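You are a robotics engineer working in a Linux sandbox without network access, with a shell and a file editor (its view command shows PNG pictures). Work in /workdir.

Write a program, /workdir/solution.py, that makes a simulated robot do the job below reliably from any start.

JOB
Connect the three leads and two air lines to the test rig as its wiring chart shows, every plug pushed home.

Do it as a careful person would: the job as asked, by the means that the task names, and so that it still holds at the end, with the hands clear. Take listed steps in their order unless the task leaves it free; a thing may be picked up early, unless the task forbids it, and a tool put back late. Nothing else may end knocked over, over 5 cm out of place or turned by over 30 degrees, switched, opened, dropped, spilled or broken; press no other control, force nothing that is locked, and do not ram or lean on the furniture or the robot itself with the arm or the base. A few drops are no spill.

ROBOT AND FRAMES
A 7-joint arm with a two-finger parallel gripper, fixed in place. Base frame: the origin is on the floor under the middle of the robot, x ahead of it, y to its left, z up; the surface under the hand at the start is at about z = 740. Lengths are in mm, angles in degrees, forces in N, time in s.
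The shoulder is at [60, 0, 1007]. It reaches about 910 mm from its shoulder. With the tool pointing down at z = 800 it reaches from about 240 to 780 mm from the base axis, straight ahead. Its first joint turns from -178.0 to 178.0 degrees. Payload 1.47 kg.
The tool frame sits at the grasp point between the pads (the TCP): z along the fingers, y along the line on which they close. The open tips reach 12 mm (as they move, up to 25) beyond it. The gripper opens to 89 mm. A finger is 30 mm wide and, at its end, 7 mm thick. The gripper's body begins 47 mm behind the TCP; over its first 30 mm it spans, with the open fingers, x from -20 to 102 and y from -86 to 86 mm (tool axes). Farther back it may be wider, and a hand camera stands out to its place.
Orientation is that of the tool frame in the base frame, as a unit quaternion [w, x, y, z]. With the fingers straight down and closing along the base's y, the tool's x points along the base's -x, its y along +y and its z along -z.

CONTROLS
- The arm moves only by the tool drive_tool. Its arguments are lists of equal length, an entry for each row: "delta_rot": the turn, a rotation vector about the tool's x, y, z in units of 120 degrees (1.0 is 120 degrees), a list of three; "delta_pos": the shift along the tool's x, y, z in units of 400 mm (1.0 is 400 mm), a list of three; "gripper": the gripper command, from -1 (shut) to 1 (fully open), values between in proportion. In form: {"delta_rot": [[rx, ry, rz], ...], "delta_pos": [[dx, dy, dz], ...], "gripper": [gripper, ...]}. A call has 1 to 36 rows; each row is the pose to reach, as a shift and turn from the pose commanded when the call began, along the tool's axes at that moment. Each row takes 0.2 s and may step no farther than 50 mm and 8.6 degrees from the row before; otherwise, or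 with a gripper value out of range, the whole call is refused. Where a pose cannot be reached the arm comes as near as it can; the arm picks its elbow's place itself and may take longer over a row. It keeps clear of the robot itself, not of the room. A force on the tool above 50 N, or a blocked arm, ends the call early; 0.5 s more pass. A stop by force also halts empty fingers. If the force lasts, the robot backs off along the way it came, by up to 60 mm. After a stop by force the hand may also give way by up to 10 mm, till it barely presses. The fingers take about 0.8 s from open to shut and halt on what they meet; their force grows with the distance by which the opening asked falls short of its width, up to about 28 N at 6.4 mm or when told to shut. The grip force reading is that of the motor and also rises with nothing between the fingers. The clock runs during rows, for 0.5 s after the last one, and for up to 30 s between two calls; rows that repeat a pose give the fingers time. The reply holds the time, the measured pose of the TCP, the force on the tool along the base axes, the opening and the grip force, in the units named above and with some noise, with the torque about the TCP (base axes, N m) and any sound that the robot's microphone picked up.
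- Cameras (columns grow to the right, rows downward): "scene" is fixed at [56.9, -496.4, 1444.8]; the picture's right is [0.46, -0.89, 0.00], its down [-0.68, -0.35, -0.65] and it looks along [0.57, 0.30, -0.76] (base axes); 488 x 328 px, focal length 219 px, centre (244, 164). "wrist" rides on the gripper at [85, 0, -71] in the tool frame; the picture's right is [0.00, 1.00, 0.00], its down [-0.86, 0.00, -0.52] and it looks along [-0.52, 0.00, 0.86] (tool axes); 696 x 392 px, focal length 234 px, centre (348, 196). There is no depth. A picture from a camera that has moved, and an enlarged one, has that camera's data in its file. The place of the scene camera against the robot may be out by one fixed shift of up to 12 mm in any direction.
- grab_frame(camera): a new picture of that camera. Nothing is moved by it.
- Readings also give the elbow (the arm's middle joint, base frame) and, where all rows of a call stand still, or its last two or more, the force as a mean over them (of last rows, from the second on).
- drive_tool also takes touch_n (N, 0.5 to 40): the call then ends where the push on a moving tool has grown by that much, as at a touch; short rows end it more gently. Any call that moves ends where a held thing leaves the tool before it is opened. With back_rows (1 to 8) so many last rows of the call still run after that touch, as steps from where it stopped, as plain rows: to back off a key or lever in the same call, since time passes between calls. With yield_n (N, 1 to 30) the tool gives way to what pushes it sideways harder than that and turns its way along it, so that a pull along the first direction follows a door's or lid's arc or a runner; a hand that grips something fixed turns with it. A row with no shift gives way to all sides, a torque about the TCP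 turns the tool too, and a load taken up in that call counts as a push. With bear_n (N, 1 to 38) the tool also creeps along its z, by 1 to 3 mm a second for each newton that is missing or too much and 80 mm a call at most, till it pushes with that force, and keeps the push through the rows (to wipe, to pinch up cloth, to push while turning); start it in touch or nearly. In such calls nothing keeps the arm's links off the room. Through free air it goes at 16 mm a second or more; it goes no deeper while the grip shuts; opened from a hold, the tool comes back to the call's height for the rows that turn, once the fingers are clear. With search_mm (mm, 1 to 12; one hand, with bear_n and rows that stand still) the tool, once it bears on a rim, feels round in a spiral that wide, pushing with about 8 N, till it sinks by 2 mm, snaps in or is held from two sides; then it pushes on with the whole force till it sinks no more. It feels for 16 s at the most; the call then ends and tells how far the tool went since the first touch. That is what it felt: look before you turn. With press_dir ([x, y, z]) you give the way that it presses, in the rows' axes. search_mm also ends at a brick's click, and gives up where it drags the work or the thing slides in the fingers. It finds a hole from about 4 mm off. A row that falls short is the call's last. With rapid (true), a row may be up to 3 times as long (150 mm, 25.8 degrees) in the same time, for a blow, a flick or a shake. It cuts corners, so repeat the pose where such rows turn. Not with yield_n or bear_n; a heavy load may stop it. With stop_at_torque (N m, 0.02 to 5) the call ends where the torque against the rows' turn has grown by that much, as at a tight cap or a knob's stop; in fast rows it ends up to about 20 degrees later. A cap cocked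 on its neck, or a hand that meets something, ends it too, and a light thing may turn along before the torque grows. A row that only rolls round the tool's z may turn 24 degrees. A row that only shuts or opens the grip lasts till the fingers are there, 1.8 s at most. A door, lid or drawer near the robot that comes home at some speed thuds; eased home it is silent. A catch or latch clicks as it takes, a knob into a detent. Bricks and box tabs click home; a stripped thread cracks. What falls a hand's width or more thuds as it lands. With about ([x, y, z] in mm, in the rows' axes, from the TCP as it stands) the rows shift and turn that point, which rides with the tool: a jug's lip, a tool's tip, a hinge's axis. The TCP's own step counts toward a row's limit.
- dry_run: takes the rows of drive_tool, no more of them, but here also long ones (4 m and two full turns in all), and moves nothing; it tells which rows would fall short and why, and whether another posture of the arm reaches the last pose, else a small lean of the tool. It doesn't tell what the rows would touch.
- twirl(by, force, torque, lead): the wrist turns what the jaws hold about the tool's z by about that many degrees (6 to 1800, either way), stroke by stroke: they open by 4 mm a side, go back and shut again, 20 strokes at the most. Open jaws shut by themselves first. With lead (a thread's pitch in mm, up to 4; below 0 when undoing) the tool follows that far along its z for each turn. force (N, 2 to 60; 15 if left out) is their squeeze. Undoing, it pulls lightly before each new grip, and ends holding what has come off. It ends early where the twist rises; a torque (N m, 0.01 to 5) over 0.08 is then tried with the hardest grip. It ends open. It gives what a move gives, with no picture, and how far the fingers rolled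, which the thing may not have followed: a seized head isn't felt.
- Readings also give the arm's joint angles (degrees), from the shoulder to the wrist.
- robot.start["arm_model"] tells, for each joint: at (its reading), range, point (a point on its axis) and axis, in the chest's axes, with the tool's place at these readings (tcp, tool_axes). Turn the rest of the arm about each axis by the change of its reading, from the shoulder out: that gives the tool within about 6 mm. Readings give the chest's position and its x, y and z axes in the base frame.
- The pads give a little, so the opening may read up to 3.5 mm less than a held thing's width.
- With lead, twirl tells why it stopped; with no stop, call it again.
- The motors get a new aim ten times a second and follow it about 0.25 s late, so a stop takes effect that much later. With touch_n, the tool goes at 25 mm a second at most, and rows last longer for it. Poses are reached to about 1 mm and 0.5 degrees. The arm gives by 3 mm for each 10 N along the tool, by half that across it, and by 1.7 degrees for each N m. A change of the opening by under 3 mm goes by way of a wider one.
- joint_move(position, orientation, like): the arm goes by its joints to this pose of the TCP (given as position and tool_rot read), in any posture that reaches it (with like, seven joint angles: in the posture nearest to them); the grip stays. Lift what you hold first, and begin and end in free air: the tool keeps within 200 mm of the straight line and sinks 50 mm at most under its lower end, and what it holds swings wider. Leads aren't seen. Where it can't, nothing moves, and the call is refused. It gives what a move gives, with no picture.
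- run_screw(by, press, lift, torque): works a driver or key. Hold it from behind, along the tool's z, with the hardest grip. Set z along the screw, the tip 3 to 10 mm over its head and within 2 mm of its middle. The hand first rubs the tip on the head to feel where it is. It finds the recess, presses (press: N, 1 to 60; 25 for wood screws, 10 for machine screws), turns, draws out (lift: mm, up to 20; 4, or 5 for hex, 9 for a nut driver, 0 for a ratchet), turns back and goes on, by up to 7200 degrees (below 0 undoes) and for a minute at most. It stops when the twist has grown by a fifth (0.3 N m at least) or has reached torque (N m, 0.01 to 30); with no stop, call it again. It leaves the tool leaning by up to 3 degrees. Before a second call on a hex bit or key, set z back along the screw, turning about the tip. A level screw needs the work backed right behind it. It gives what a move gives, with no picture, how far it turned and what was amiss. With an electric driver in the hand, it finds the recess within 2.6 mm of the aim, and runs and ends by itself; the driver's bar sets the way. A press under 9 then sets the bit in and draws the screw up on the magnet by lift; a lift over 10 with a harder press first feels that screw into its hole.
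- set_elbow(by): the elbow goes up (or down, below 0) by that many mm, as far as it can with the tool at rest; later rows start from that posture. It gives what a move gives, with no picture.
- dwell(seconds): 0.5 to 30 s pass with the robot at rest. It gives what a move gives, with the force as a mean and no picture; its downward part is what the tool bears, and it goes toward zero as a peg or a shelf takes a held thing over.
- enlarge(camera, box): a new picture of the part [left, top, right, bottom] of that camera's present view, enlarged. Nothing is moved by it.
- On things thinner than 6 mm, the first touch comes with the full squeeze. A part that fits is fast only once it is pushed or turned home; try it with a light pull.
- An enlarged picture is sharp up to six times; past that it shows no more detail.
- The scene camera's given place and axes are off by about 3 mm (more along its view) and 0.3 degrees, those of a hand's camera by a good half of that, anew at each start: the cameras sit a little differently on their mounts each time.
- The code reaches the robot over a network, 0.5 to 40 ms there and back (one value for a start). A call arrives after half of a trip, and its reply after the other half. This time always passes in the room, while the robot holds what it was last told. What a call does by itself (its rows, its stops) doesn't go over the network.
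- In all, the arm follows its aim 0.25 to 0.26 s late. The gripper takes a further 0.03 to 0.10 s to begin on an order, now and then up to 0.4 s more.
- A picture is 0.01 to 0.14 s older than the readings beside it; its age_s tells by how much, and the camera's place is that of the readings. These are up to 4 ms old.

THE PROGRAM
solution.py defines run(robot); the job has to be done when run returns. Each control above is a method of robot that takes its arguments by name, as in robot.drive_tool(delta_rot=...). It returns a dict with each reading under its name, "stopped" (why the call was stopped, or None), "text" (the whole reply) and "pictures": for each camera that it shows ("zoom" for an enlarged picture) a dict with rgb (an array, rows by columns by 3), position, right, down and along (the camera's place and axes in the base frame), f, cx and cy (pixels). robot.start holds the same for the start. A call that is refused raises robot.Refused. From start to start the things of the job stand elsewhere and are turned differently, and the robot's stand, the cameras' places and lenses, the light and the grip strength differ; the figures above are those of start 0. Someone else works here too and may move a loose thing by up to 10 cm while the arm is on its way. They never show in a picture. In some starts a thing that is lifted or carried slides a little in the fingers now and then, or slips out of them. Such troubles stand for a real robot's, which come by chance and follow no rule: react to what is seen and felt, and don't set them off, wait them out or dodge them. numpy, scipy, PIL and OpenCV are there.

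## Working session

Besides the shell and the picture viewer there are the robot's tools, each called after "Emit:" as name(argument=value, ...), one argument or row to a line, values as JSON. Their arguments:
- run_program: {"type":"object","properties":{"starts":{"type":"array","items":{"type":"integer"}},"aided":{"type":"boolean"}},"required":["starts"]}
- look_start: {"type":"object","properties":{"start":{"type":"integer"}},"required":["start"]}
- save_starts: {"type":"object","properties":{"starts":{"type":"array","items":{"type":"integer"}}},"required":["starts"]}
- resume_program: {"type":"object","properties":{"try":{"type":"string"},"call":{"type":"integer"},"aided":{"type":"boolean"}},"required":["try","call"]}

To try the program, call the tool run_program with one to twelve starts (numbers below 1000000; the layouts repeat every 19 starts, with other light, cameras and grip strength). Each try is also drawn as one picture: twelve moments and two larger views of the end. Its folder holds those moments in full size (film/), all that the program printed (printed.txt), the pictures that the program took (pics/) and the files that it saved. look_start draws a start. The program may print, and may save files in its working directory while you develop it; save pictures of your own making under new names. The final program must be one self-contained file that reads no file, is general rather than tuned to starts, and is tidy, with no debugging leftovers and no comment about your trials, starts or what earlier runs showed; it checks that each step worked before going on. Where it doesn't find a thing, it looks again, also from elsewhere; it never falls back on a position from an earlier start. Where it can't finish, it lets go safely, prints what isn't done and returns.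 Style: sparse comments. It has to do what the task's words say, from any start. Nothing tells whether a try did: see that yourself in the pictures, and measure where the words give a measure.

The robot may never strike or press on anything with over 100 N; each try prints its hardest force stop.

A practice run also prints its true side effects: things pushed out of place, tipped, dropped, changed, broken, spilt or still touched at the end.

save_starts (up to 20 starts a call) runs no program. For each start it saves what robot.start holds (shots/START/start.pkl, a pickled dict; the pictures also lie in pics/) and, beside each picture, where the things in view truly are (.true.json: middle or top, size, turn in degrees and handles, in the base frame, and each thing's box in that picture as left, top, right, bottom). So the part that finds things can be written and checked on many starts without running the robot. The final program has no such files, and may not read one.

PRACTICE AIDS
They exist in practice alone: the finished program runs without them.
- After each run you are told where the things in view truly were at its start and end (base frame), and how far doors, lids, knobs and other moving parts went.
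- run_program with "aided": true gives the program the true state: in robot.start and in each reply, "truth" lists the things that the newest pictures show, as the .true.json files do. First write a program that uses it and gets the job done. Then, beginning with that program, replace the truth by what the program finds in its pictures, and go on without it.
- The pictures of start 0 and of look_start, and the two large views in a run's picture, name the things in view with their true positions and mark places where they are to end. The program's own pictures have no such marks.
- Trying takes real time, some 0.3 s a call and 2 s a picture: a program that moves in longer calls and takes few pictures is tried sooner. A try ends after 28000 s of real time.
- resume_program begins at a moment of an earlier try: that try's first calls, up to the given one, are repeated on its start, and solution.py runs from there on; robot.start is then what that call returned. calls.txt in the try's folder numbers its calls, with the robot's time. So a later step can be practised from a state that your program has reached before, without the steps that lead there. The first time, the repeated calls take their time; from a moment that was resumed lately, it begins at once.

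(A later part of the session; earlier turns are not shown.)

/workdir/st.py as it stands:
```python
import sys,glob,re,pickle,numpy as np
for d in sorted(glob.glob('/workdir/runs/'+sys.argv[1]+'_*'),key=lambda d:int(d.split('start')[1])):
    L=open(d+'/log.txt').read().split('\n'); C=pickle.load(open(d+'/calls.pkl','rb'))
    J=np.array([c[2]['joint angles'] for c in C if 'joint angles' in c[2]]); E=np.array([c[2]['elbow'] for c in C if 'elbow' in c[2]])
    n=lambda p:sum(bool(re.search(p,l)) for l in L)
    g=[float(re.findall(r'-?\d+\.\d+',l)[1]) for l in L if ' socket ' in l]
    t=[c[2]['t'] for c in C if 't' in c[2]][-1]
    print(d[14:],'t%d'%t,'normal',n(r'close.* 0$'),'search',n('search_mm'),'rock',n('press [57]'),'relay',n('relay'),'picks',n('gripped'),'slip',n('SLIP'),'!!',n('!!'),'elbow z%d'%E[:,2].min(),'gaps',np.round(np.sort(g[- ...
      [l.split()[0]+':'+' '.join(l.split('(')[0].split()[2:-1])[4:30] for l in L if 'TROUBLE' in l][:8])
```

Emit:
run_program(
  starts=[2,4,5,6,9,10,14,15,17],
  aided=true,
)

```text
start 2: the program ran to its end; ended at 802 s after 456 calls; force stops 0; side effects: none; picture: runs/014_start2/film.png
truly, at the start (base frame, mm): green lead middle [409.0, 239.0, 743.0]; green plug middle [423.0, 136.0, 747.0], turned -157.0 degrees; green plug middle [474.0, 157.0, 747.0], turned -157.0 degrees; yellow lead middle [552.0, 377.0, 743.0]; yellow plug middle [502.0, 286.0, 747.0], turned 167.0 degrees; yellow plug middle [556.0, 273.0, 747.0], turned 167.0 degrees; orange lead middle [668.0, 304.0, 743.0]; orange plug middle [636.0, 206.0, 747.0], turned 177.0 degrees; orange plug middle [691.0, 203.0, 747.0], turned 177.0 degrees; black air line middle [397.0, -470.0, 743.0]; black plug middle [363.0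, -374.0, 747.0], turned 4.0 degrees; black plug middle [418.0, -370.0, 747.0], turned 4.0 degrees; blue air line middle [624.0, -449.0, 743.0]; blue plug middle [627.0, -347.0, 747.0], turned -17.0 degrees; blue plug middle [679.0, -363.0, 747.0], turned -17.0 degrees
truly, at the end (base frame, mm): green lead middle [408.0, 37.0, 768.0]; green plug middle [496.0, 102.0, 776.0], turned -90.0 degrees; green plug middle [496.0, -31.0, 776.0], turned 92.0 degrees; yellow lead middle [405.0, 76.0, 758.0]; yellow plug middle [496.0, 9.0, 776.0], turned -90.0 degrees; yellow plug middle [496.0, 161.0, 776.0], turned -89.0 degrees; orange lead middle [402.0, -14.0, 758.0]; orange plug middle [496.0, -82.0, 776.0], turned -90.0 degrees; orange plug middle [496.0, 49.0, 776.0], turned -90.0 degrees; black air line middle [400.0, -215.0, 758.0]; black plug middle [494.0, -175.0, 776.0], turned -90.0 degrees; black plug middle [494.0, -264.0, 776.0], turned -90.0 degrees; blue air line middle [399.0, -176.0, 759.0]; blue plug middle [494.0, -135.0, 776.0], turned -90.0 degrees; blue plug middle [494.0, -224.0, 776.0], turned -90.0 degrees
All ten plugs are home.

start 4: the program ran to its end; ended at 806 s after 466 calls; force stops 0; side effects: none; picture: runs/014_start4/film.png
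truly, at the start (base frame, mm): green lead middle [435.0, 359.0, 743.0]; green plug middle [404.0, 259.0, 747.0], turned 179.0 degrees; green plug middle [459.0, 258.0, 747.0], turned 179.0 degrees; yellow lead middle [535.0, 435.0, 743.0]; yellow plug middle [512.0, 333.0, 747.0], turned -177.0 degrees; yellow plug middle [567.0, 336.0, 747.0], turned -177.0 degrees; orange lead middle [641.0, 378.0, 743.0]; orange plug middle [646.0, 274.0, 747.0], turned -161.0 degrees; orange plug middle [698.0, 292.0, 747.0], turned -161.0 degrees; black air line middle [455.0, -360.0, 745.0]; black plug middle [384.0, -286.0, 747.0], turned 28.0 degrees; black plug middle [433.0, -262.0, 747.0], turned 28.0 degrees; blue air line middle [488.0, -301.0, 743.0]; blue plug middle [486.0, -199.0, 747.0], turned -15.0 degrees; blue plug middle [540.0, -213.0, 747.0], turned -15.0 degrees; wiring chart middle [759.0, -45.0, 873.0], turned -94.0 degrees
truly, at the end (base frame, mm): green lead middle [407.0, 129.0, 766.0]; green plug middle [496.0, 202.0, 776.0], turned -90.0 degrees; green plug middle [496.0, 69.0, 776.0], turned 95.0 degrees; yellow lead middle [407.0, 190.0, 766.0]; yellow plug middle [496.0, 261.0, 776.0], turned 90.0 degrees; yellow plug middle [496.0, 109.0, 776.0], turned -90.0 degrees; orange lead middle [401.0, 95.0, 772.0]; orange plug middle [496.0, 18.0, 776.0], turned -90.0 degrees; orange plug middle [496.0, 149.0, 776.0], turned -90.0 degrees; black air line middle [400.0, -113.0, 758.0]; black plug middle [494.0, -75.0, 776.0], turned -90.0 degrees; black plug middle [493.0, -164.0, 776.0], turned -90.0 degrees; blue air line middle [401.0, -86.0, 759.0]; blue plug middle [494.0, -124.0, 776.0], turned -92.0 degrees; blue plug middle [494.0, -35.0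, 776.0], turned -90.0 degrees; wiring chart middle [759.0, -45.0, 873.0], turned -94.0 degrees
All ten plugs are home.

start 5: the program ran to its end; ended at 817 s after 456 calls; force stops 0; side effects: none; picture: runs/014_start5/film.png
truly, at the start (base frame, mm): green lead middle [433.0, 348.0, 745.0]; green plug middle [380.0, 258.0, 747.0], turned 165.0 degrees; green plug middle [433.0, 244.0, 747.0], turned 168.0 degrees; yellow lead middle [480.0, 328.0, 743.0]; yellow plug middle [491.0, 225.0, 747.0], turned -158.0 degrees; yellow plug middle [542.0, 245.0, 747.0], turned -158.0 degrees; orange lead middle [641.0, 398.0, 743.0]; orange plug middle [606.0, 300.0, 747.0], turned 176.0 degrees; orange plug middle [661.0, 296.0, 747.0], turned 176.0 degrees; black air line middle [419.0, -470.0, 743.0]; black plug middle [456.0, -375.0, 747.0], turned -37.0 degrees; black plug middle [500.0, -408.0, 747.0], turned -37.0 degrees; blue air line middle [672.0, -428.0, 743.0]; blue plug middle [634.0, -333.0, 747.0], turned 6.0 degrees; blue plug middle [689.0, -328.0, 747.0], turned 6.0 degrees
truly, at the end (base frame, mm): green lead middle [402.0, 43.0, 760.0]; green plug middle [496.0, -31.0, 776.0], turned -92.0 degrees; green plug middle [496.0, 102.0, 776.0], turned -90.0 degrees; yellow lead middle [403.0, 84.0, 761.0]; yellow plug middle [496.0, 9.0, 776.0], turned -90.0 degrees; yellow plug middle [496.0, 161.0, 776.0], turned -90.0 degrees; orange lead middle [405.0, -22.0, 766.0]; orange plug middle [496.0, 49.0, 776.0], turned -90.0 degrees; orange plug middle [496.0, -82.0, 776.0], turned 91.0 degrees; black air line middle [402.0, -222.0, 768.0]; black plug middle [494.0, -264.0, 776.0], turned 91.0 degrees; black plug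 middle [494.0, -175.0, 776.0], turned -90.0 degrees; blue air line middle [400.0, -188.0, 759.0]; blue plug middle [494.0, -135.0, 776.0], turned -90.0 degrees; blue plug middle [494.0, -224.0, 776.0], turned -90.0 degrees
All ten plugs are home.

start 6: the program ran to its end; ended at 810 s after 482 calls; force stops 0; side effects: none; picture: runs/014_start6/film.png
truly, at the start (base frame, mm): green lead middle [297.0, 135.0, 743.0]; green plug middle [303.0, 31.0, 747.0], turned -161.0 degrees; green plug middle [355.0, 48.0, 747.0], turned -161.0 degrees; yellow lead middle [393.0, 237.0, 743.0]; yellow plug middle [399.0, 133.0, 747.0], turned -161.0 degrees; yellow plug middle [451.0, 150.0, 747.0], turned -161.0 degrees; orange lead middle [624.0, 160.0, 743.0]; orange plug middle [656.0, 62.0, 747.0], turned -146.0 degrees; orange plug middle [702.0, 92.0, 747.0], turned -146.0 degrees; black air line middle [369.0, -406.0, 743.0]; black plug middle [308.0, -325.0, 747.0], turned 21.0 degrees; black plug middle [360.0, -305.0, 747.0], turned 21.0 degrees; blue air line middle [482.0, -531.0, 743.0]; blue plug middle [483.0, -429.0, 747.0], turned -16.0 degrees; blue plug middle [536.0, -444.0, 747.0], turned -16.0 degrees
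truly, at the end (base frame, mm): green lead middle [355.0, -60.0, 756.0]; green plug middle [446.0, -131.0, 776.0], turned -90.0 degrees; green plug middle [446.0, 2.0, 776.0], turned -90.0 degrees; yellow lead middle [354.0, -17.0, 759.0]; yellow plug middle [446.0, -91.0, 776.0], turned -90.0 degrees; yellow plug middle [446.0, 61.0, 776.0], turned -90.0 degrees; orange lead middle [356.0, -122.0, 767.0]; orange plug middle [446.0, -51.0, 776.0], turned -90.0 degrees; orange plug middle [446.0, -182.0, 776.0], turned 91.0 degrees; black air line middle [350.0, -313.0, 760.0]; black plug middle [444.0, -275.0, 776.0], turned -90.0 degrees; black plug middle [444.0, -364.0, 776.0], turned -91.0 degrees; blue air line middle [350.0, -287.0, 766.0]; blue plug middle [444.0, -324.0, 776.0], turned 90.0 degrees; blue plug middle [444.0, -235.0, 776.0], turned -90.0 degrees
All ten plugs are home.

start 9: the program ran to its end; ended at 816 s after 475 calls; force stops 0; side effects: none; picture: runs/014_start9/film.png
truly, at the start (base frame, mm): green lead middle [492.0, 375.0, 743.0]; green plug middle [450.0, 279.0, 747.0], turned 172.0 degrees; green plug middle [505.0, 271.0, 747.0], turned 172.0 degrees; yellow lead middle [546.0, 224.0, 747.0]; yellow plug middle [495.0, 147.0, 747.0], turned 146.0 degrees; yellow plug middle [539.0, 116.0, 747.0], turned 147.0 degrees; orange lead middle [750.0, 343.0, 743.0]; orange plug middle [685.0, 262.0, 747.0], turned 157.0 degrees; orange plug middle [736.0, 240.0, 747.0], turned 157.0 degrees; black air line middle [416.0, -348.0, 743.0]; black plug middle [395.0, -249.0, 747.0], turned -4.0 degrees; black plug middle [450.0, -253.0, 747.0], turned -4.0 degrees; blue air line middle [514.0, -420.0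, 743.0]; blue plug middle [501.0, -319.0, 747.0], turned -8.0 degrees; blue plug middle [555.0, -327.0, 747.0], turned -8.0 degrees
truly, at the end (base frame, mm): green lead middle [454.0, 31.0, 766.0]; green plug middle [546.0, 102.0, 776.0], turned -90.0 degrees; green plug middle [546.0, -31.0, 776.0], turned 90.0 degrees; yellow lead middle [457.0, 70.0, 761.0]; yellow plug middle [546.0, 9.0, 776.0], turned -90.0 degrees; yellow plug middle [546.0, 161.0, 776.0], turned -90.0 degrees; orange lead middle [455.0, -22.0, 766.0]; orange plug middle [546.0, 49.0, 776.0], turned -90.0 degrees; orange plug middle [546.0, -82.0, 776.0], turned 91.0 degrees; black air line middle [450.0, -213.0, 759.0]; black plug middle [543.0, -175.0, 777.0], turned -90.0 degrees; black plug middle [544.0, -264.0, 777.0], turned -91.0 degrees; blue air line middle [449.0, -176.0, 758.0]; blue plug middle [544.0, -135.0, 776.0], turned -90.0 degrees; blue plug middle [544.0, -224.0, 776.0], turned -90.0 degrees; wiring chart middle [822.0, -110.0, 873.0], turned -98.0 degrees
All ten plugs are home.

start 10: the program ran to its end; ended at 824 s after 472 calls; force stops 0; side effects: none; picture: runs/014_start10/film.png
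truly, at the start (base frame, mm): green lead middle [361.0, 351.0, 743.0]; green plug middle [307.0, 262.0, 747.0], turned 164.0 degrees; green plug middle [360.0, 247.0, 747.0], turned 164.0 degrees; yellow lead middle [482.0, 382.0, 744.0]; yellow plug middle [410.0, 316.0, 747.0], turned 150.0 degrees; yellow plug middle [456.0, 273.0, 747.0], turned 157.0 degrees; orange lead middle [522.0, 401.0, 744.0]; orange plug middle [555.0, 302.0, 747.0], turned -152.0 degrees; orange plug middle [599.0, 333.0, 747.0], turned -146.0 degrees; black air line middle [339.0, -311.0, 743.0]; black plug middle [285.0, -225.0, 747.0], turned 17.0 degrees; black plug middle [338.0, -210.0, 747.0], turned 17.0 degrees; blue air line middle [658.0, -398.0, 743.0]; blue plug middle [629.0, -301.0, 747.0], turned 1.0 degrees; blue plug middle [684.0, -300.0, 747.0], turned 1.0 degrees
truly, at the end (base frame, mm): green lead middle [352.0, 92.0, 758.0]; green plug middle [446.0, 19.0, 776.0], turned -90.0 degrees; green plug middle [446.0, 152.0, 776.0], turned -90.0 degrees; yellow lead middle [354.0, 134.0, 760.0]; yellow plug middle [446.0, 59.0, 776.0], turned -90.0 degrees; yellow plug middle [446.0, 211.0, 776.0], turned -90.0 degrees; orange lead middle [352.0, 38.0, 759.0]; orange plug middle [446.0, -32.0, 776.0], turned -90.0 degrees; orange plug middle [446.0, 99.0, 776.0], turned -90.0 degrees; black air line middle [349.0, -167.0, 760.0]; black plug middle [444.0, -125.0, 776.0], turned -90.0 degrees; black plug middle [444.0, -214.0, 776.0], turned -89.0 degrees; blue air line middle [349.0, -135.0, 758.0]; blue plug middle [444.0, -85.0, 776.0], turned -90.0 degrees; blue plug middle [444.0, -174.0, 776.0], turned -90.0 degrees
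All ten plugs are home.

start 14: the program ran to its end; ended at 760 s after 449 calls; force stops 0; side effects: none; picture: runs/014_start14/film.png
truly, at the start (base frame, mm): green lead middle [354.0, 334.0, 743.0]; green plug middle [344.0, 230.0, 747.0], turned -170.0 degrees; green plug middle [398.0, 239.0, 747.0], turned -170.0 degrees; yellow lead middle [519.0, 321.0, 743.0]; yellow plug middle [454.0, 240.0, 747.0], turned 157.0 degrees; yellow plug middle [505.0, 219.0, 747.0], turned 157.0 degrees; orange lead middle [716.0, 244.0, 743.0]; orange plug middle [651.0, 163.0, 747.0], turned 157.0 degrees; orange plug middle [702.0, 141.0, 747.0], turned 157.0 degrees; black air line middle [412.0, -384.0, 743.0]; black plug middle [431.0, -284.0, 747.0], turned -26.0 degrees; black plug middle [480.0, -308.0, 747.0], turned -26.0 degrees; blue air line middle [598.0, -465.0, 743.0]; blue plug middle [547.0, -376.0, 747.0], turned 14.0 degrees; blue plug middle [601.0, -363.0, 747.0], turned 14.0 degrees; wiring chart middle [775.0, -130.0, 873.0], turned -84.0 degrees
truly, at the end (base frame, mm): green lead middle [402.0, 33.0, 757.0]; green plug middle [496.0, -31.0, 776.0], turned -90.0 degrees; green plug middle [496.0, 102.0, 776.0], turned -90.0 degrees; yellow lead middle [404.0, 83.0, 760.0]; yellow plug middle [496.0, 9.0, 776.0], turned -90.0 degrees; yellow plug middle [496.0, 161.0, 776.0], turned -90.0 degrees; orange lead middle [402.0, -15.0, 759.0]; orange plug middle [496.0, -82.0, 776.0], turned -90.0 degrees; orange plug middle [496.0, 49.0, 776.0], turned -90.0 degrees; black air line middle [400.0, -213.0, 757.0]; black plug middle [494.0, -175.0, 776.0], turned -90.0 degrees; black plug middle [494.0, -264.0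, 776.0], turned -90.0 degrees; blue air line middle [399.0, -177.0, 758.0]; blue plug middle [494.0, -135.0, 776.0], turned -90.0 degrees; blue plug middle [494.0, -224.0, 776.0], turned -90.0 degrees
All ten plugs are home.

start 15: the program ran to its end; ended at 992 s after 618 calls; force stops 0; side effects: none; picture: runs/014_start15/film.png
truly, at the start (base frame, mm): green lead middle [485.0, 163.0, 743.0]; green plug middle [432.0, 73.0, 747.0], turned 165.0 degrees; green plug middle [485.0, 59.0, 747.0], turned 165.0 degrees; yellow lead middle [545.0, 283.0, 744.0]; yellow plug middle [500.0, 189.0, 747.0], turned 170.0 degrees; yellow plug middle [554.0, 179.0, 747.0], turned 170.0 degrees; orange lead middle [600.0, 193.0, 743.0]; orange plug middle [620.0, 91.0, 747.0], turned -153.0 degrees; orange plug middle [669.0, 116.0, 747.0], turned -154.0 degrees; black air line middle [446.0, -508.0, 743.0]; black plug middle [453.0, -407.0, 747.0], turned -19.0 degrees; black plug middle [505.0, -425.0, 747.0], turned -19.0 degrees; blue air line middle [596.0, -597.0, 743.0]; blue plug middle [546.0, -508.0, 747.0], turned 14.0 degrees; blue plug middle [599.0, -495.0, 747.0], turned 14.0 degrees; wiring chart middle [731.0, -260.0, 873.0], turned -89.0 degrees
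truly, at the end (base frame, mm): green lead middle [409.0, -73.0, 765.0]; green plug middle [496.0, 2.0, 776.0], turned -90.0 degrees; green plug middle [496.0, -131.0, 776.0], turned 92.0 degrees; yellow lead middle [407.0, -18.0, 766.0]; yellow plug middle [496.0, 61.0, 776.0], turned -90.0 degrees; yellow plug middle [496.0, -91.0, 776.0], turned 93.0 degrees; orange lead middle [401.0, -108.0, 768.0]; orange plug middle [496.0, -182.0, 776.0], turned -90.0 degrees; orange plug middle [496.0, -51.0, 776.0], turned -90.0 degrees; black air line middle [400.0, -314.0, 758.0]; black plug middle [494.0, -275.0, 776.0], turned -90.0 degrees; black plug middle [494.0, -364.0, 776.0], turned -90.0 degrees; blue air line middle [399.0, -278.0, 758.0]; blue plug middle [494.0, -235.0, 776.0], turned -90.0 degrees; blue plug middle [494.0, -324.0, 776.0], turned -90.0 degrees; wiring chart middle [731.0, -260.0, 873.0], turned -89.0 degrees
All ten plugs are home.

start 17: the program ran to its end; ended at 809 s after 463 calls; force stops 0; side effects: none; picture: runs/014_start17/film.png
truly, at the start (base frame, mm): green lead middle [364.0, 418.0, 743.0]; green plug middle [337.0, 317.0, 747.0], turned -179.0 degrees; green plug middle [393.0, 318.0, 747.0], turned -180.0 degrees; yellow lead middle [357.0, 307.0, 743.0]; yellow plug middle [341.0, 205.0, 747.0], turned -173.0 degrees; yellow plug middle [396.0, 211.0, 747.0], turned -173.0 degrees; orange lead middle [473.0, 370.0, 743.0]; orange plug middle [476.0, 266.0, 747.0], turned -163.0 degrees; orange plug middle [529.0, 282.0, 747.0], turned -163.0 degrees; blue air line middle [604.0, -397.0, 743.0]; blue plug middle [620.0, -296.0, 747.0], turned 7.0 degrees
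truly, at the end (base frame, mm): green lead middle [352.0, 91.0, 758.0]; green plug middle [446.0, 19.0, 776.0], turned -90.0 degrees; green plug middle [446.0, 152.0, 776.0], turned -90.0 degrees; yellow lead middle [354.0, 132.0, 760.0]; yellow plug middle [446.0, 59.0, 776.0], turned -90.0 degrees; yellow plug middle [446.0, 211.0, 776.0], turned -90.0 degrees; orange lead middle [355.0, 28.0, 766.0]; orange plug middle [446.0, 99.0, 776.0], turned -90.0 degrees; orange plug middle [446.0, -32.0, 776.0], turned 91.0 degrees; black air line middle [350.0, -166.0, 757.0]; black plug middle [444.0, -125.0, 776.0], turned -90.0 degrees; black plug middle [444.0, -214.0, 776.0], turned -90.0 degrees; blue air line middle [349.0, -127.0, 758.0]; blue plug middle [444.0, -85.0, 776.0], turned -90.0 degrees; blue plug middle [444.0, -174.0, 776.0], turned -90.0 degrees; wiring chart middle [703.0, 7.0, 873.0], turned -96.0 degrees
All ten plugs are home.
```

```bash
cd /workdir && python st.py 014 && ls runs | tail -20 && wc -l src/*.py
```

```text
014_start2 t802 normal 1 search 3 rock 0 relay 0 picks 10 slip 0 !! 0 elbow z1132 gaps [-0.1  0.2  0.2] []
014_start4 t806 normal 2 search 2 rock 0 relay 0 picks 10 slip 0 !! 0 elbow z1088 gaps [-0.8 -0.4 -0.2] []
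014_start5 t817 normal 2 search 2 rock 0 relay 0 picks 10 slip 0 !! 0 elbow z1022 gaps [-0.4 -0.1  0.1] []
014_start6 t810 normal 1 search 2 rock 0 relay 1 picks 10 slip 0 !! 0 elbow z1152 gaps [-1.2 -0.8 -0.6] []
014_start9 t816 normal 1 search 4 rock 0 relay 0 picks 10 slip 0 !! 0 elbow z1066 gaps [-0.5 -0.4 -0.2] []
014_start10 t823 normal 0 search 4 rock 0 relay 0 picks 10 slip 0 !! 0 elbow z1109 gaps [-0.3  0.1  0.4] []
014_start14 t760 normal 1 search 0 rock 0 relay 0 picks 10 slip 0 !! 0 elbow z1113 gaps [-1.  -0.5 -0.3] []
014_start15 t992 normal 0 search 1 rock 0 relay 0 picks 20 slip 0 !! 0 elbow z1114 gaps [0.6 0.9 1. ] []
014_start17 t809 normal 1 search 1 rock 0 relay 0 picks 10 slip 0 !! 0 elbow z1203 gaps [-0.9 -0.8 -0.6] []
012_start0
012_start1
012_start2
013_start0
013_start1
013_start13
013_start17
013_start3
013_start4
013_start7
013_start8
014_start10
014_start14
014_start15
014_start17
014_start2
014_start4
014_start5
014_start6
014_start9
  176 src/a_base.py
  112 src/b_rig.py
  110 src/c_chart.py
  153 src/d_plug.py
   56 src/d_z_cable.py
  135 src/e_hand.py
  257 src/f_job.py
  370 src/g_job.py
   41 src/z_debug.py
 1410 total
```

```bash
cd /workdir && cat src/a_base.py src/e_hand.py src/f_job.py
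```

```text
"""Wires the test rig: reads the chart, finds rig and plugs with the hand camera, and pushes every plug home."""
import functools
import itertools

import cv2
import numpy as np
from scipy.optimize import least_squares, linear_sum_assignment
from scipy.sparse.csgraph import dijkstra
from scipy.spatial import cKDTree
from scipy.spatial.transform import Rotation

TABLE = 740.0
BENCH_DEPTH = 205.0
UP = np.array([0.0, 0.0, 1.0])
SHOULDER = np.array([60.0, 0.0, 1007.0])
ARM_REACH, WRIST_LENGTH = 712.0, 277.0

# Rig axes: s along the row of sockets from BEAM, d out of the socket face, h above the bench.
SOCKETS = {"BEAM": 0, "GAUGE": 59, "HUB 1": 112, "HUB 2": 152, "HUB 3": 192, "PROBE": 243,
           "VALVE A": 296, "VALVE B": 336, "PUSHER OUT": 385, "PUSHER IN": 425}
AIR_SOCKETS = ("VALVE A", "VALVE B", "PUSHER OUT", "PUSHER IN")
AIR_LINES = ("blue", "black")
SOCKET_H = 36.0
RIG_BOXES = [((-38, -100, 0), (463, 5, 12)), ((-25, -92, 0), (446, 0, 62)),
             ((-20, -90, 0), (85, -40, 92)), ((220, -112, 0), (410, -40, 90))]

# Plug, measured back from the front of its collar.
RADIUS, COLLAR, BODY, BOOT = 7.0, 8.0, 28.0, 38.0
BARREL_SHAPE, BOOT_SHAPE = ((8.0, 6.85), (27.0, 6.85), (28.2, 6.0)), ((28.2, 4.3), (38.0, 2.6))
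PIN = {"orange": 14.0, "yellow": 14.0, "green": 14.0, "blue": 10.0, "black": 10.0}
TINT = {"orange": (0.53, 0.28, 0.19), "yellow": (0.45, 0.40, 0.15), "green": (0.22, 0.46, 0.32),
        "blue": (0.13, 0.30, 0.57)}

TIP = 24.5
MAX_OPENING = 89.0
GRASP_OPENING, GRASP_BACK, GRASP_RISE, LEAN, CLOSE_LOOK = 24.0, 21.0, 19.5, 6.0, 28.0
HANG_HEIGHT, HANG_BEHIND, TOUCH_DOWN = 450.0, 60.0, 350.0
CABLE_LENGTH = 270.0
PUSH, SNAG, STIFFNESS = 16.0, 5.0, 2.2
PROUD = 0.8

# How far a plug may be from where it is expected: x, y, z, heading and tilt.
ON_BENCH = np.array([10.0, 10.0, 1.0, 20.0, 3.0])
FLAT = np.array([10.0, 10.0, 0.01, 20.0, 0.01])
IN_HAND = np.array([2.0, 2.0, 2.0, 2.0, 4.0])
IN_SOCKET = np.array([3.0, 3.0, 0.3, 2.0, 1.0])


def unit(v):
    return v / np.linalg.norm(v, axis=-1, keepdims=True)


def wrap(angle):
    return (angle + 180.0) % 360.0 - 180.0


def soften(misses, scale):
    """Residuals in which large misses count for little."""
    return scale * np.sign(misses) * np.sqrt(np.log1p((misses / scale) ** 2))


def direction(heading, tilt=0.0):
    h, t = np.radians([heading, tilt])
    return np.array([np.cos(h) * np.cos(t), np.sin(h) * np.cos(t), np.sin(t)])


def tool_axes(yaw, pitch=0.0, roll=0.0):
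    """Fingers down and the camera behind them, facing along yaw; pitch swings the fingers forward, roll to the left."""
    return Rotation.from_euler("ZYX", [yaw, -pitch, roll], degrees=True).as_matrix() @ np.diag([-1.0, 1.0, -1.0])


def measured_pose(reading):
    w, x, y, z = reading["tool_rot"]
    return np.array(reading["position"], float), Rotation.from_quat([x, y, z, w]).as_matrix()


def corners(low, high):
    return np.array(list(itertools.product(*zip(low, high))), float)


def finger_boxes(opening):
    """Boxes round the two fingers and their links, in tool axes."""
    half = opening / 2
    tip = TIP - 12.5 * (max(opening - 30, 0) / 59) ** 2
    boxes = []
    for side in (-1, 1):
        for reach, out, top, bottom in ((15, 7, 12, 0), (15, 12, 38, 12), (17, 24, 54, 38), (18, 35, 72, 54)):
            inner = half if top < 60 else min(half, 15)
            boxes.append(((-reach, side * inner, tip - top), (reach, side * (half + out), tip - bottom)))
    return boxes


class View:
    """A picture with its camera, and the tool's pose and opening when it was taken."""

    def __init__(self, picture, reading, mount=None):
        self.rgb = np.asarray(picture["rgb"], np.float32)
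        self.smooth = cv2.GaussianBlur(np.sqrt(self.rgb), (0, 0), 0.8)
        self.f = float(picture["f"])
        self.centre = np.array([picture["cx"], picture["cy"]], float)
        self.size = np.array(self.rgb.shape[1::-1])
        self.given = (np.array(picture["position"], float),
                      Rotation.from_matrix(np.array([picture[k] for k in ("right", "down", "along")]).T).as_matrix())
        self.tcp, self.tool = measured_pose(reading)
        self.opening = reading["grip_width"]
        self.set_mount(np.zeros(6) if mount is None else mount)

    def set_mount(self, mount):
        """Corrects the camera by a shift and a turn (degrees) in its own axes."""
        place, axes = self.given
        self.place = place + axes @ mount[:3]
        self.axes = axes @ Rotation.from_rotvec(mount[3:], degrees=True).as_matrix()

    def project(self, points):
        q = (np.asarray(points, float) - self.place) @ self.axes
        return self.centre + self.f * q[..., :2] / np.maximum(q[..., 2:], 1e-3)

    def on_plane(self, pixels, point, normal=UP):
        q = (np.asarray(pixels, float) - self.centre) / self.f
        rays = np.concatenate([q, np.ones_like(q[..., :1])], -1) @ self.axes.T
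        return self.place + rays * (((point - self.place) @ normal) / (rays @ normal))[..., None]

    def covered(self, solids, margin=0):
        """Mask of the pixels behind convex solids, each given by its corners."""
        mask = np.zeros(self.rgb.shape[:2], np.uint8)
        for points in solids:
            depth = (points - self.place) @ self.axes[:, 2] - 10
            near, far = points[depth <= 0], points[depth > 0]
            if len(far):
                cuts = [a + (b - a) * da / (da - db) for a, da in zip(near, depth[depth <= 0])
                        for b, db in zip(far, depth[depth > 0])]
                pixels = self.project(np.vstack([far] + cuts))
                cv2.fillConvexPoly(mask, cv2.convexHull(pixels.astype(np.int32)), 1)
        return cv2.dilate(mask, np.ones((2 * margin + 1,) * 2, np.uint8)) > 0

    def hand(self, margin=3):
        boxes = finger_boxes(self.opening) + [((-20, -50, -110), (26, 50, -46))]
        return self.covered([self.tcp + corners(*box) @ self.tool.T for box in boxes], margin)


def sample(image, pixels, outside=0.0):
    p = (np.asarray(pixels) - 0.5).astype(np.float32)
    grid = p if p.ndim == 3 else p.reshape(-1, p.shape[-2] if p.ndim > 1 else 1, 2)
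    values = cv2.remap(image.astype(np.float32), grid[..., 0], grid[..., 1], cv2.INTER_LINEAR,
                       borderValue=(outside,) * 3)
    return values.reshape(p.shape[:-1] + image.shape[2:])


def plane_grid(origin, across, down, width, height, step):
    a, b = np.meshgrid(np.arange(0, width, step), np.arange(0, height, step))
    return origin + a[..., None] * np.asarray(across, float) + b[..., None] * np.asarray(down, float)


def bench_colour(view):
    grid = plane_grid(np.array([330.0, -400.0, TABLE]), (1, 0, 0), (0, 1, 0), 350, 700, 5)
    pixels = view.project(grid)
    return np.median(sample(view.rgb, pixels)[sample(~view.hand(), pixels) > 0.99], axis=0)


def likeness(rgb, bench, colour):
    """About 1 where a pixel has the lead's colour and 0 on the bench."""
    n = cv2.GaussianBlur(rgb, (0, 0), 0.6) / bench
    total = n.sum(-1)
    chroma = (n + 0.02) / (total[..., None] + 0.06) - 1 / 3
    if colour == "black":
        warmth = np.clip(np.log((n[..., 0] + 0.04) / (n[..., 2] + 0.04)), 0, 1)
        dark = np.maximum((-np.log(total / 3 + 0.01) - warmth - 0.35) / 0.55, 0)
        return (dark * np.clip((0.15 - np.linalg.norm(chroma, axis=-1)) / 0.05, 0, 1)).astype(np.float32)
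    tint = np.array(TINT[colour]) - 1 / 3
    along = chroma @ tint / (tint @ tint)
    aside = np.linalg.norm(chroma - along[..., None] * tint, axis=-1) / np.linalg.norm(tint)
    return np.clip(along - 2.0 * np.maximum(aside - 0.12, 0), 0, 1).astype(np.float32)


def cable_map(view, bench, apart_from=None):
    return np.max([likeness(view.rgb, bench, colour) for colour in PIN if colour != apart_from], axis=0).clip(0, 1)


def azimuth(position):
    return np.degrees(np.arctan2(position[1], position[0] - SHOULDER[0]))


def wrist_turn(position, yaw):
    """About what the last joint reads at this pose; yaw counts whole turns."""
    return 180.0 + azimuth(position) - yaw


def easiest_yaw(position, heading):
    return heading + 360.0 * round(wrist_turn(position, heading) / 360.0)


def viewing_yaw(position, heading):
    """The yaw nearest to a heading that keeps the last joint well inside its range."""
    return wrist_turn(position, np.clip(wrap(wrist_turn(position, heading)), -166.0, 166.0))


def spare_reach(position, *angles):
    """How much farther from the shoulder's axis the hand could be."""
    wrist = position - SHOULDER - WRIST_LENGTH * tool_axes(*angles or (0,))[:, 2]
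    return np.sqrt(max(ARM_REACH ** 2 - wrist[2] ** 2, 0.0)) - np.linalg.norm(wrist[:2])


def pulled_in(position, *angles):
    """The position, moved toward the shoulder till it is within reach."""
    return position + min(spare_reach(position, *angles), 0.0) * direction(azimuth(position))


@functools.lru_cache
def hand_points(opening):
    """A cloud of points on the gripper, the camera and the wrist, in tool axes."""
    wide = opening / 2 + 42
    boxes = finger_boxes(opening) + [((-20, -wide, -77), (20, wide, -47)), ((20, -50, -77), (102, 50, -47)),
                                     ((-48, -max(wide, 60), -260), (110, max(wide, 60), -77))]
    return np.vstack([list(itertools.product(*(np.linspace(a, b, int(np.clip(abs(b - a) / 10, 2, 8)))
                                               for a, b in zip(low, high)))) for low, high in boxes])


class Hand:
    """Moves the gripper by position, yaw, pitch and roll, and takes pictures with its camera."""

    def __init__(self, robot):
        self.robot = robot
        self.mount = np.zeros(6)
        self.opening = MAX_OPENING
        self.lens = View(robot.start["pictures"]["wrist"], robot.start)
        self.yaw = 0.0
        self.sounds = ""
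        self.note(robot.start)
        self.yaw += 360.0 * round((wrist_turn(self.position, self.yaw) - robot.start["joint angles"][6]) / 360.0)
        self.note(robot.start)

    def note(self, reading):
        self.reading = reading
        self.position, self.tool = measured_pose(reading)
        self.turn = self.tool @ tool_axes(0).T
        self.yaw += wrap(np.degrees(np.arctan2(self.turn[1, 0], self.turn[0, 0])) - self.yaw)
        self.pitch, self.roll = np.degrees([np.arcsin(self.turn[2, 0]), np.arctan2(self.turn[2, 1], self.turn[2, 2])])
        self.pose = np.array([*self.position, self.yaw, self.pitch, self.roll])
        self.width = reading["grip_width"]
        self.force = np.array(reading.get("mean force", reading["ft_force"]), float)
        self.sounds += str(reading.get("heard", ""))

    def drive(self, shifts, turns=None, **options):
        """Rows of shifts (base axes, mm) and turns (tool axes, degrees) from the pose now commanded."""
        shifts = np.asarray(shifts, float)
        turns = np.zeros_like(shifts) if turns is None else np.asarray(turns)
        options = {name: value for name, value in options.items() if value is not None}
        self.note(self.robot.drive_tool(delta_pos=(shifts @ self.tool / 400).tolist(), delta_rot=(turns / 120).tolist(),
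                                        gripper=[2 * self.opening / MAX_OPENING - 1] * len(shifts), **options))
        return not self.reading["stopped"]

    def move(self, position, yaw=None, pitch=0.0, roll=0.0, step=40.0, **options):
        """A straight, eased move. Tells whether the hand got there."""
        start = self.pose
        way = np.array([*position, self.yaw if yaw is None else yaw, pitch, roll]) - start
        count = int(1.5 * max(np.linalg.norm(way[:3]) / step, np.abs(way[3:]).sum() / 7.0)) + 1
        t = np.arange(1, count + 1) / count
        path = start + (3 * t ** 2 - 2 * t ** 3)[:, None] * way
        for rows in np.array_split(path, int(np.ceil(count / (36 if abs(way[3]) < 170 else 21)))):
            turns = Rotation.from_matrix([self.tool.T @ tool_axes(*row[3:]) for row in rows]).as_rotvec(degrees=True)
            finished = self.drive(rows[:, :3] - self.position, turns, **options)
            if not finished or "short by" in self.reading["text"]:
                return False
        return True

    def settle(self, position, *angles, **options):
        """A move, followed by small ones till the readings agree with the aim."""
        for _ in range(4):
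            if not self.move(position, *angles, **options):
                return False
            if np.linalg.norm(position - self.position) < 0.5:
                break
        return True

    def straighten(self):
        """Brings the elbow back over the middle, where the joints have most room, leaving the hand where it is."""
        joints = self.reading["joint angles"]
        if abs(joints[2]) > 35:
            like = [azimuth(self.position), 0.0, 0.0, joints[3], 0.0, joints[5], wrist_turn(self.position, self.yaw)]
            try:
                self.note(self.robot.joint_move(position=self.reading["position"], orientation=self.reading["tool_rot"], like=like))
            except self.robot.Refused as refusal:
                print("Posture kept:", refusal)
            log("  straighten", joints, self.reading["joint angles"])  # DEBUG

    def shift(self, way, **options):
        count = int(np.linalg.norm(way) / 4) + 1
        return self.drive(np.arange(1, count + 1)[:, None] / count * way, **options)

    def grip(self, opening):
        self.opening = opening
        self.drive(np.zeros((3, 3)))

    def mean_force(self):
        self.note(self.robot.dwell(seconds=0.6))
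        return self.force

    def camera_offset(self, *angles):
        return tool_axes(*angles) @ self.lens.tool.T @ (self.lens.place - self.lens.tcp)

    def look(self, target=None, span=0.0):
        """A picture from the hand; with a target, enlarged to show span mm round it from top to bottom."""
        if target is None:
            reply = self.robot.grab_frame(camera="wrist")
            return View(reply["pictures"]["wrist"], self.reading, self.mount)
        lens = self.lens
        same = lens.tcp + lens.tool @ self.tool.T @ (target - self.position)
        half = lens.size / 2 * np.clip(span * lens.f / ((same - lens.place) @ lens.axes[:, 2]) / lens.size[1], 0.18, 1)
        middle = np.clip(lens.project(same), half, lens.size - half)
        reply = self.robot.enlarge(camera="wrist", box=np.round([*(middle - half), *(middle + half)]).astype(int).tolist())
        return View(reply["pictures"]["zoom"], self.reading, self.mount)


class Trouble(Exception):
    pass


class Survey:
    """What is known about the bench, and the looking that finds it out."""

    def __init__(self, robot):
        self.robot = robot
        self.hand = Hand(robot)
        self.bench = self.rig = self.chart = self.wiring = None
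        self.seated = set()
        self.passed_over = []

    def seated_boxes(self):
        return [((SOCKETS[name] - 8, 0, SOCKET_H - 8), (SOCKETS[name] + 8, BOOT, SOCKET_H + 8)) for name in self.seated]

    def clearance(self, position, *angles):
        return self.distance(position + hand_points(max(self.hand.opening, GRASP_OPENING)) @ tool_axes(*angles).T)
< truncated lines 333-336 >
...ts)
        gaps = [np.linalg.norm(np.maximum(np.maximum(np.array(low) - local, local - high), 0), axis=1).min()
                for low, high in RIG_BOXES + self.seated_boxes()]
        return min(gaps + [self.chart.distance(points).min()])

    def travel(self, position, yaw, pitch=0.0, roll=0.0):
        """Takes the hand to a pose in free air, rising as far as the way there needs."""
        start, goal = self.hand.pose, np.array([*pulled_in(position, yaw, pitch, roll), yaw, pitch, roll])
        if self.clearance(goal[:3], *goal[3:]) <= 0:
            raise Trouble("there is no room for the hand")
        room = min(25, *(self.clearance(p[:3], *p[3:]) - 1 for p in (start, goal)))
        for height in np.arange(860, 1130, 30):
            route = [start] + [np.array([*pulled_in(np.array([*p[:2], height]), *p[3:]), *p[3:]])
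                               for p in (start, goal) if p[2] < height - 5] + [goal]
            if all(self.clearance(p[:3], *p[3:]) >= room for a, b in zip(route, route[1:]) for p in np.linspace(a, b, 14)):
                break
        for pose in route[1:]:
            if not self.hand.move(pose[:3], *pose[3:]):
                raise Trouble("the arm did not get there")

    def look_down(self, s, d, turn):
        """A picture from high above, with the camera over (s, d) and facing by turn from the rig's heading."""
        heading = self.rig.heading + turn
        position = pulled_in(self.rig.point(s, d, 385) - self.hand.camera_offset(heading))
        self.travel(position, easiest_yaw(position, heading))
        if self.chart.distance(position[None] - 80 * UP)[0] > 240:
            self.hand.straighten()
        return self.hand.look()

    def find_fixtures(self):
        hand = self.hand
        hand.move(np.array([*hand.position[:2], max(hand.position[2], 1060.0)]))
        for x, y, z, pitch in ((430, -60, 1060, 0), (420, -60, 1170, 25), (400, 90, 1130, 10), (400, -240, 1130, 10),
                               (480, -60, 1150, 0), (330, -60, 1100, 15)):
            position = np.array([x, y, z], float)
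            hand.move(position, viewing_yaw(position, 0.0), pitch)
            view = hand.look()
            self.bench = bench_colour(view) if self.bench is None else self.bench
            self.rig = self.rig or find_rig(view, self.bench)
            self.chart = (pitch > 0 and find_chart(view, self.bench)) or self.chart
            if self.rig and self.chart:
                return
        raise Trouble("the rig or its chart was not found")

    def study_chart(self):
        hand, readings = self.hand, []
        for back, aside in ((370, 0), (400, 50), (400, -50), (340, 0), (440, 0)):
            middle, heading = self.chart.point(0.0, 140.0), self.chart.pose[2]
            camera = middle - back * direction(heading) + aside * direction(heading + 90) + 0.8 * back * UP
            position = camera - hand.camera_offset(heading, 35)
            self.travel(position, viewing_yaw(position, heading), 35)
            view = hand.look(middle, 340)
            self.chart = find_chart(view, self.bench, self.chart) or self.chart
            wiring = read_chart(view, self.chart)
            log("chart", self.chart.pose, wiring)  # DEBUG
            if wiring and wiring in readings:
                self.wiring = wiring
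                return
            readings.append(wiring)
        raise Trouble("the chart could not be read")

    def study_rig(self):
        """Measures the sockets from several sides, which also shows how the camera sits on the hand."""
        hand, views = self.hand, []
        for s, turn, away, h in ((80, 35, 150, 175), (210, 15, 190, 230), (340, 25, 150, 175), (320, -25, 150, 175),
                                 (130, 10, 130, 170), (380, 0, 130, 170), (230, -15, 170, 200)):
            target = self.rig.point(s, 0, SOCKET_H)
            heading = viewing_yaw(target - 60 * direction(self.rig.heading + turn), self.rig.heading + turn)
            camera = self.rig.point(s, 0, h) - away * direction(heading)
            self.travel(camera - hand.camera_offset(heading, 12), heading, 12)
            views.append(hand.look(target, 190))
            rings = [ring for view in views for ring in find_rings(view, self.rig, 12)]
            if len(views) >= 4 and len(rings) >= 8:
                rig, mount, misses = fit_rig(rings, self.rig, hand.mount)
                good = [ring for ring, miss in zip(rings, misses) if miss < 0.5]
                log("rig", rig.origin, rig.heading, mount, len(rings), len(good), np.median(misses))  # DEBUG
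                if len({name for _, name, _ in good}) >= 7 and len({id(view) for view, _, _ in good}) >= 4:
                    self.rig, hand.mount = rig, mount
                    return
        raise Trouble("the sockets could not be measured")

    def examine(self, view, colour):
        """The view, its map of one colour, and the pixels where no loose plug can be seen."""
        solids = [self.rig.point(corners(*box)) for box in RIG_BOXES + self.seated_boxes()]
        hidden = view.hand(2) | view.covered(solids + [self.chart.solid()], 1)
        return view, likeness(view.rgb, self.bench, colour) * ~hidden, hidden

    def ground(self, view, colour):
        return Ground(self.rig, view, cable_map(view, self.bench, colour) + self.examine(view, colour)[2])

    def loose_plugs(self, look, colour):
        view, shade, _ = look
        return [plug for plug in spot_plugs(view, shade, colour)
                if self.rig.local(plug.middle)[1] < BENCH_DEPTH and unit(view.place - plug.middle)[2] > 0.55]

    def free_sockets(self, colour):
        return [name for name in self.wiring[colour] if name not in self.seated]

    def stations(self, near):
        """Places to look down from, beginning with those that show most of the bench near a point."""
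        s, d, _ = self.rig.local(near)
        fixed = [(-220, -10, -90), (640, -10, 90), (40, 30, 180), (400, 30, 180), (40, -190, 180), (400, -190, 180)]
        fixed.sort(key=lambda station: np.hypot(station[0] - s, station[1] + 60 * (station[2] == 180) - d))
        return [(s, 30, 180)] * int(d > 20 and -130 < s < 600) + fixed

    def next_lead(self, colours):
        """The lead to connect next and where it lies: one that is on top, and one in the way before the others."""
        near = self.rig.point(560 if colours[0] in AIR_LINES else -130, -10, 0)
        for station in self.stations(near):
            view = self.look_down(*station)
            looks = {colour: self.examine(view, colour) for colour in colours}
            places = {colour: [plug.middle for plug in self.loose_plugs(look, colour)] for colour, look in looks.items()}
            costs = {colour: min(np.hypot(max(-s, s - 425, 0), d - 100) for s, d, _ in self.rig.local(np.array(spots)))
                     for colour, spots in places.items() if spots}
            for a, b in itertools.combinations(colours, 2):
                points = meeting_points(view, [looks[a][1], looks[b][1]], self.ground(view, a).grid)
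                if len(points) and a in costs and b in costs:
                    close = self.hand.look(points.mean(0), np.ptp(points, axis=0).max() + 90)
                    shades = [(self.examine(close, colour)[1] - 0.5 * (colour == "black")).clip(0, 1) for colour in (a, b)]
                    lead = lies_over(close, *shades, points) - lies_over(close, *shades[::-1], points)
                    costs[b if lead > 0 else a] += 1000 * (abs(lead) > 4)
                    log("  cross", a, b, lies_over(close, *shades, points), lies_over(close, *shades[::-1], points))  # DEBUG
            if costs:
                colour = min(costs, key=costs.get)
                log("lead", colour, costs)  # DEBUG
                return colour, places[colour][0]
        return colours[0], near

    def grasp(self, plug, turns):
        """Pose of the hand for taking a plug, and its room there.

        The hand is turned from the plug's heading by one of turns. At 180 the wrist is in the middle of its range at
        the sockets, so that is preferred. It leans where the rig or the reach asks for it.
        """
        options = []
        leans = [np.zeros(2)] + [LEAN * direction(h)[:2] for h in range(0, 360, 45)]
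        for turn, back, lean in itertools.product(turns, (0, 4), leans):
            angles = (easiest_yaw(plug.middle, plug.heading + turn), *lean)
            axes = tool_axes(*angles)
            position = plug.front - (GRASP_BACK + back) * plug.axis - GRASP_RISE * axes[:, 2]
            lowest = position[2] + (hand_points(GRASP_OPENING) @ axes[2]).min()
            position -= max(self.rig.origin[2] + 1.7 - lowest, 0) * axes[:, 2]
            sight = np.linspace(plug.middle, position - CLOSE_LOOK * axes[:, 2] + self.hand.camera_offset(*angles), 12)
            room = min(self.clearance(position, *angles), self.distance(sight) - 4, spare_reach(position, *angles) + 2)
            value = min(room, 9) - 0.4 * (back + np.linalg.norm(lean)) + 4 * (turn > 0 and room > 3)
            options.append((value, np.array([*position, *angles]), room, turn))
        return max(options, key=lambda option: option[0])[1:]

    def grasp_turns(self, colour):
        """The second plug of a lead cannot be spun freely, so it is taken only the preferred way round."""
        return (180, 0)[:len(self.free_sockets(colour))]

    def clutter(self, view, middle, heading):
        """How much cable lies where the fingers would come down on either side of a point."""
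        spots = [middle + t * direction(heading) + s * direction(heading + 90)
                 for t in range(-18, 19, 3) for s in (-21, -18, -15, -12, 12, 15, 18, 21)]
        return sample(cable_map(view, self.bench), view.project(spots)).mean()

    def awkwardness(self, plug, view):
        """A cost for picking this plug: doubt about it, things beside it, and little room for the hand."""
        pose, room, turn = self.grasp(plug, self.grasp_turns(plug.colour))
        clutter = self.clutter(view, plug.front - GRASP_BACK * plug.axis - 4 * UP, plug.heading)
        tried = sum(np.linalg.norm(plug.middle - place) < 15 for place in self.passed_over)
        return (3 * max(0.75 - plug.score, 0) + 4 * clutter + 0.05 * max(12 - room, 0) + 0.05 * np.linalg.norm(pose[4:])
                + 0.3 * (turn == 0) + 1.5 * (room < -1.0 or room == 0) + tried)

    def choose_plug(self, colour, near):
        """The cost, the loose plug that is best taken, the side on which its partner lies, and the view."""
        options, cables = [], []
        for station in self.stations(near):
            view = self.look_down(*station)
            look = self.examine(view, colour)
            plugs = self.loose_plugs(look, colour)
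            cables.append((len(self.ground(view, colour).showing(look[1])), station))
            for plug in plugs:
                others = [other for other in plugs if other is not plug]
                side = np.sign((plug.middle - others[0].middle) @ plug.axes[1]) if others else 0
                options.append((self.awkwardness(plug, view), plug, side, station))
                log("  option", colour, self.rig.local(plug.middle), plug.heading, plug.score, options[-1][0], side)  # DEBUG
            if any(option[0] < 1.0 for option in options) or sum(p.score > 0.6 for p in plugs) >= len(self.free_sockets(colour)):
                break
        return min(options, key=lambda option: option[0], default=(np.inf, None, 0, max(cables)[1]))

    def measure(self, plug):
        """Looks at a loose plug from one side and then from over it; gives its exact pose and the turn to take it by."""
        hand, colour = self.hand, plug.colour
        yaw = self.grasp(plug, self.grasp_turns(colour))[0][3]
        spots = [pulled_in(plug.middle + 130 * UP + aside * plug.axes[1] - back * direction(yaw))
                 for aside in (-75, 75) for back in (0, 30)]
        self.travel(max(spots, key=lambda p: min(self.clearance(p, yaw), 40) + self.rig.local(p)[1] / 50
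                        + min(self.distance(np.linspace(plug.middle, p + hand.camera_offset(yaw), 15)), 12) * 3
                        - abs(np.linalg.norm(p[:2]) - 520) / 20), yaw)
        looks = [self.examine(hand.look(plug.middle, 140), colour)]
        near = [p for p in self.loose_plugs(looks[0], colour) if np.linalg.norm(p.middle - plug.middle) < 30]
        plug = identify((near + [plug])[0], looks[0])
        log("  hover", plug.pose, plug.score, [p.score for p in near])  # DEBUG
        if plug.score < 0.45:
            raise Trouble("the plug is not where it was seen")
        pose, room, turn = self.grasp(plug, self.grasp_turns(colour))
        if room < 0.5:
            raise Trouble("there is no room for the fingers")
        up = -tool_axes(*pose[3:])[:, 2]
        self.travel(pose[:3] + 100 * up, *pose[3:])
        if not hand.move(pose[:3] + CLOSE_LOOK * up, *pose[3:], touch_n=6.0):
            raise Trouble("the hand did not get over the plug")
        looks.append(self.examine(hand.look(plug.middle, 90), colour))
        anchor = np.array([*plug.front[:2], self.rig.origin[2] + RADIUS, plug.pose[3], 0.0])
        plug = fit_plug(plug, looks, anchor, ON_BENCH)
        log("  close", plug.pose, plug.score, truth(self.robot, plug), pose[4:], room, turn)  # DEBUG
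        if max(plug.front[2], (plug.front - BODY * plug.axis)[2]) < anchor[2] + 1.2:
            plug = fit_plug(plug, looks, anchor, FLAT)
        if fit_plug(plug, looks[1:], plug.pose, FLAT).score < 0.4:
            raise Trouble("the plug was not seen clearly")
        return plug, turn

    def plug_in(self, name, gap=0.0):
        colour = next(colour for colour, pair in self.wiring.items() if name in pair)
        return Plug(colour, [*(self.rig.socket(name) - gap * self.rig.inward), self.rig.heading, 0.0])

    def gap_seen(self, view, name):
        """How far the right plug's collar stands off a socket, or None where the view shows no such plug."""
        look = (view, likeness(view.rgb, self.bench, self.plug_in(name).colour), view.hand(2))
        starts = [self.plug_in(name, gap) for gap in (0.0, 5.0, 10.0)]
        seen = max((fit_plug(start, [look], start.pose, IN_SOCKET) for start in starts), key=lambda plug: plug.score)
        s, gap, _ = self.rig.local(seen.front)
        log("   socket", name, s - SOCKETS[name], gap, seen.pose[3:], seen.score, truth(self.robot, starts[0]))  # DEBUG
        return gap if seen.score > 0.45 and abs(s - SOCKETS[name]) < 3 and -3 < gap < PIN[seen.colour] else None

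    def look_at_sockets(self, s, aside=0.0):
        target, heading = self.rig.point(s, 18, SOCKET_H), self.rig.heading + 180
        position = self.rig.point(s + aside, 0, 215) - self.hand.camera_offset(heading)
        self.travel(position, easiest_yaw(position, heading))
        return self.hand.look(target, 110)
```

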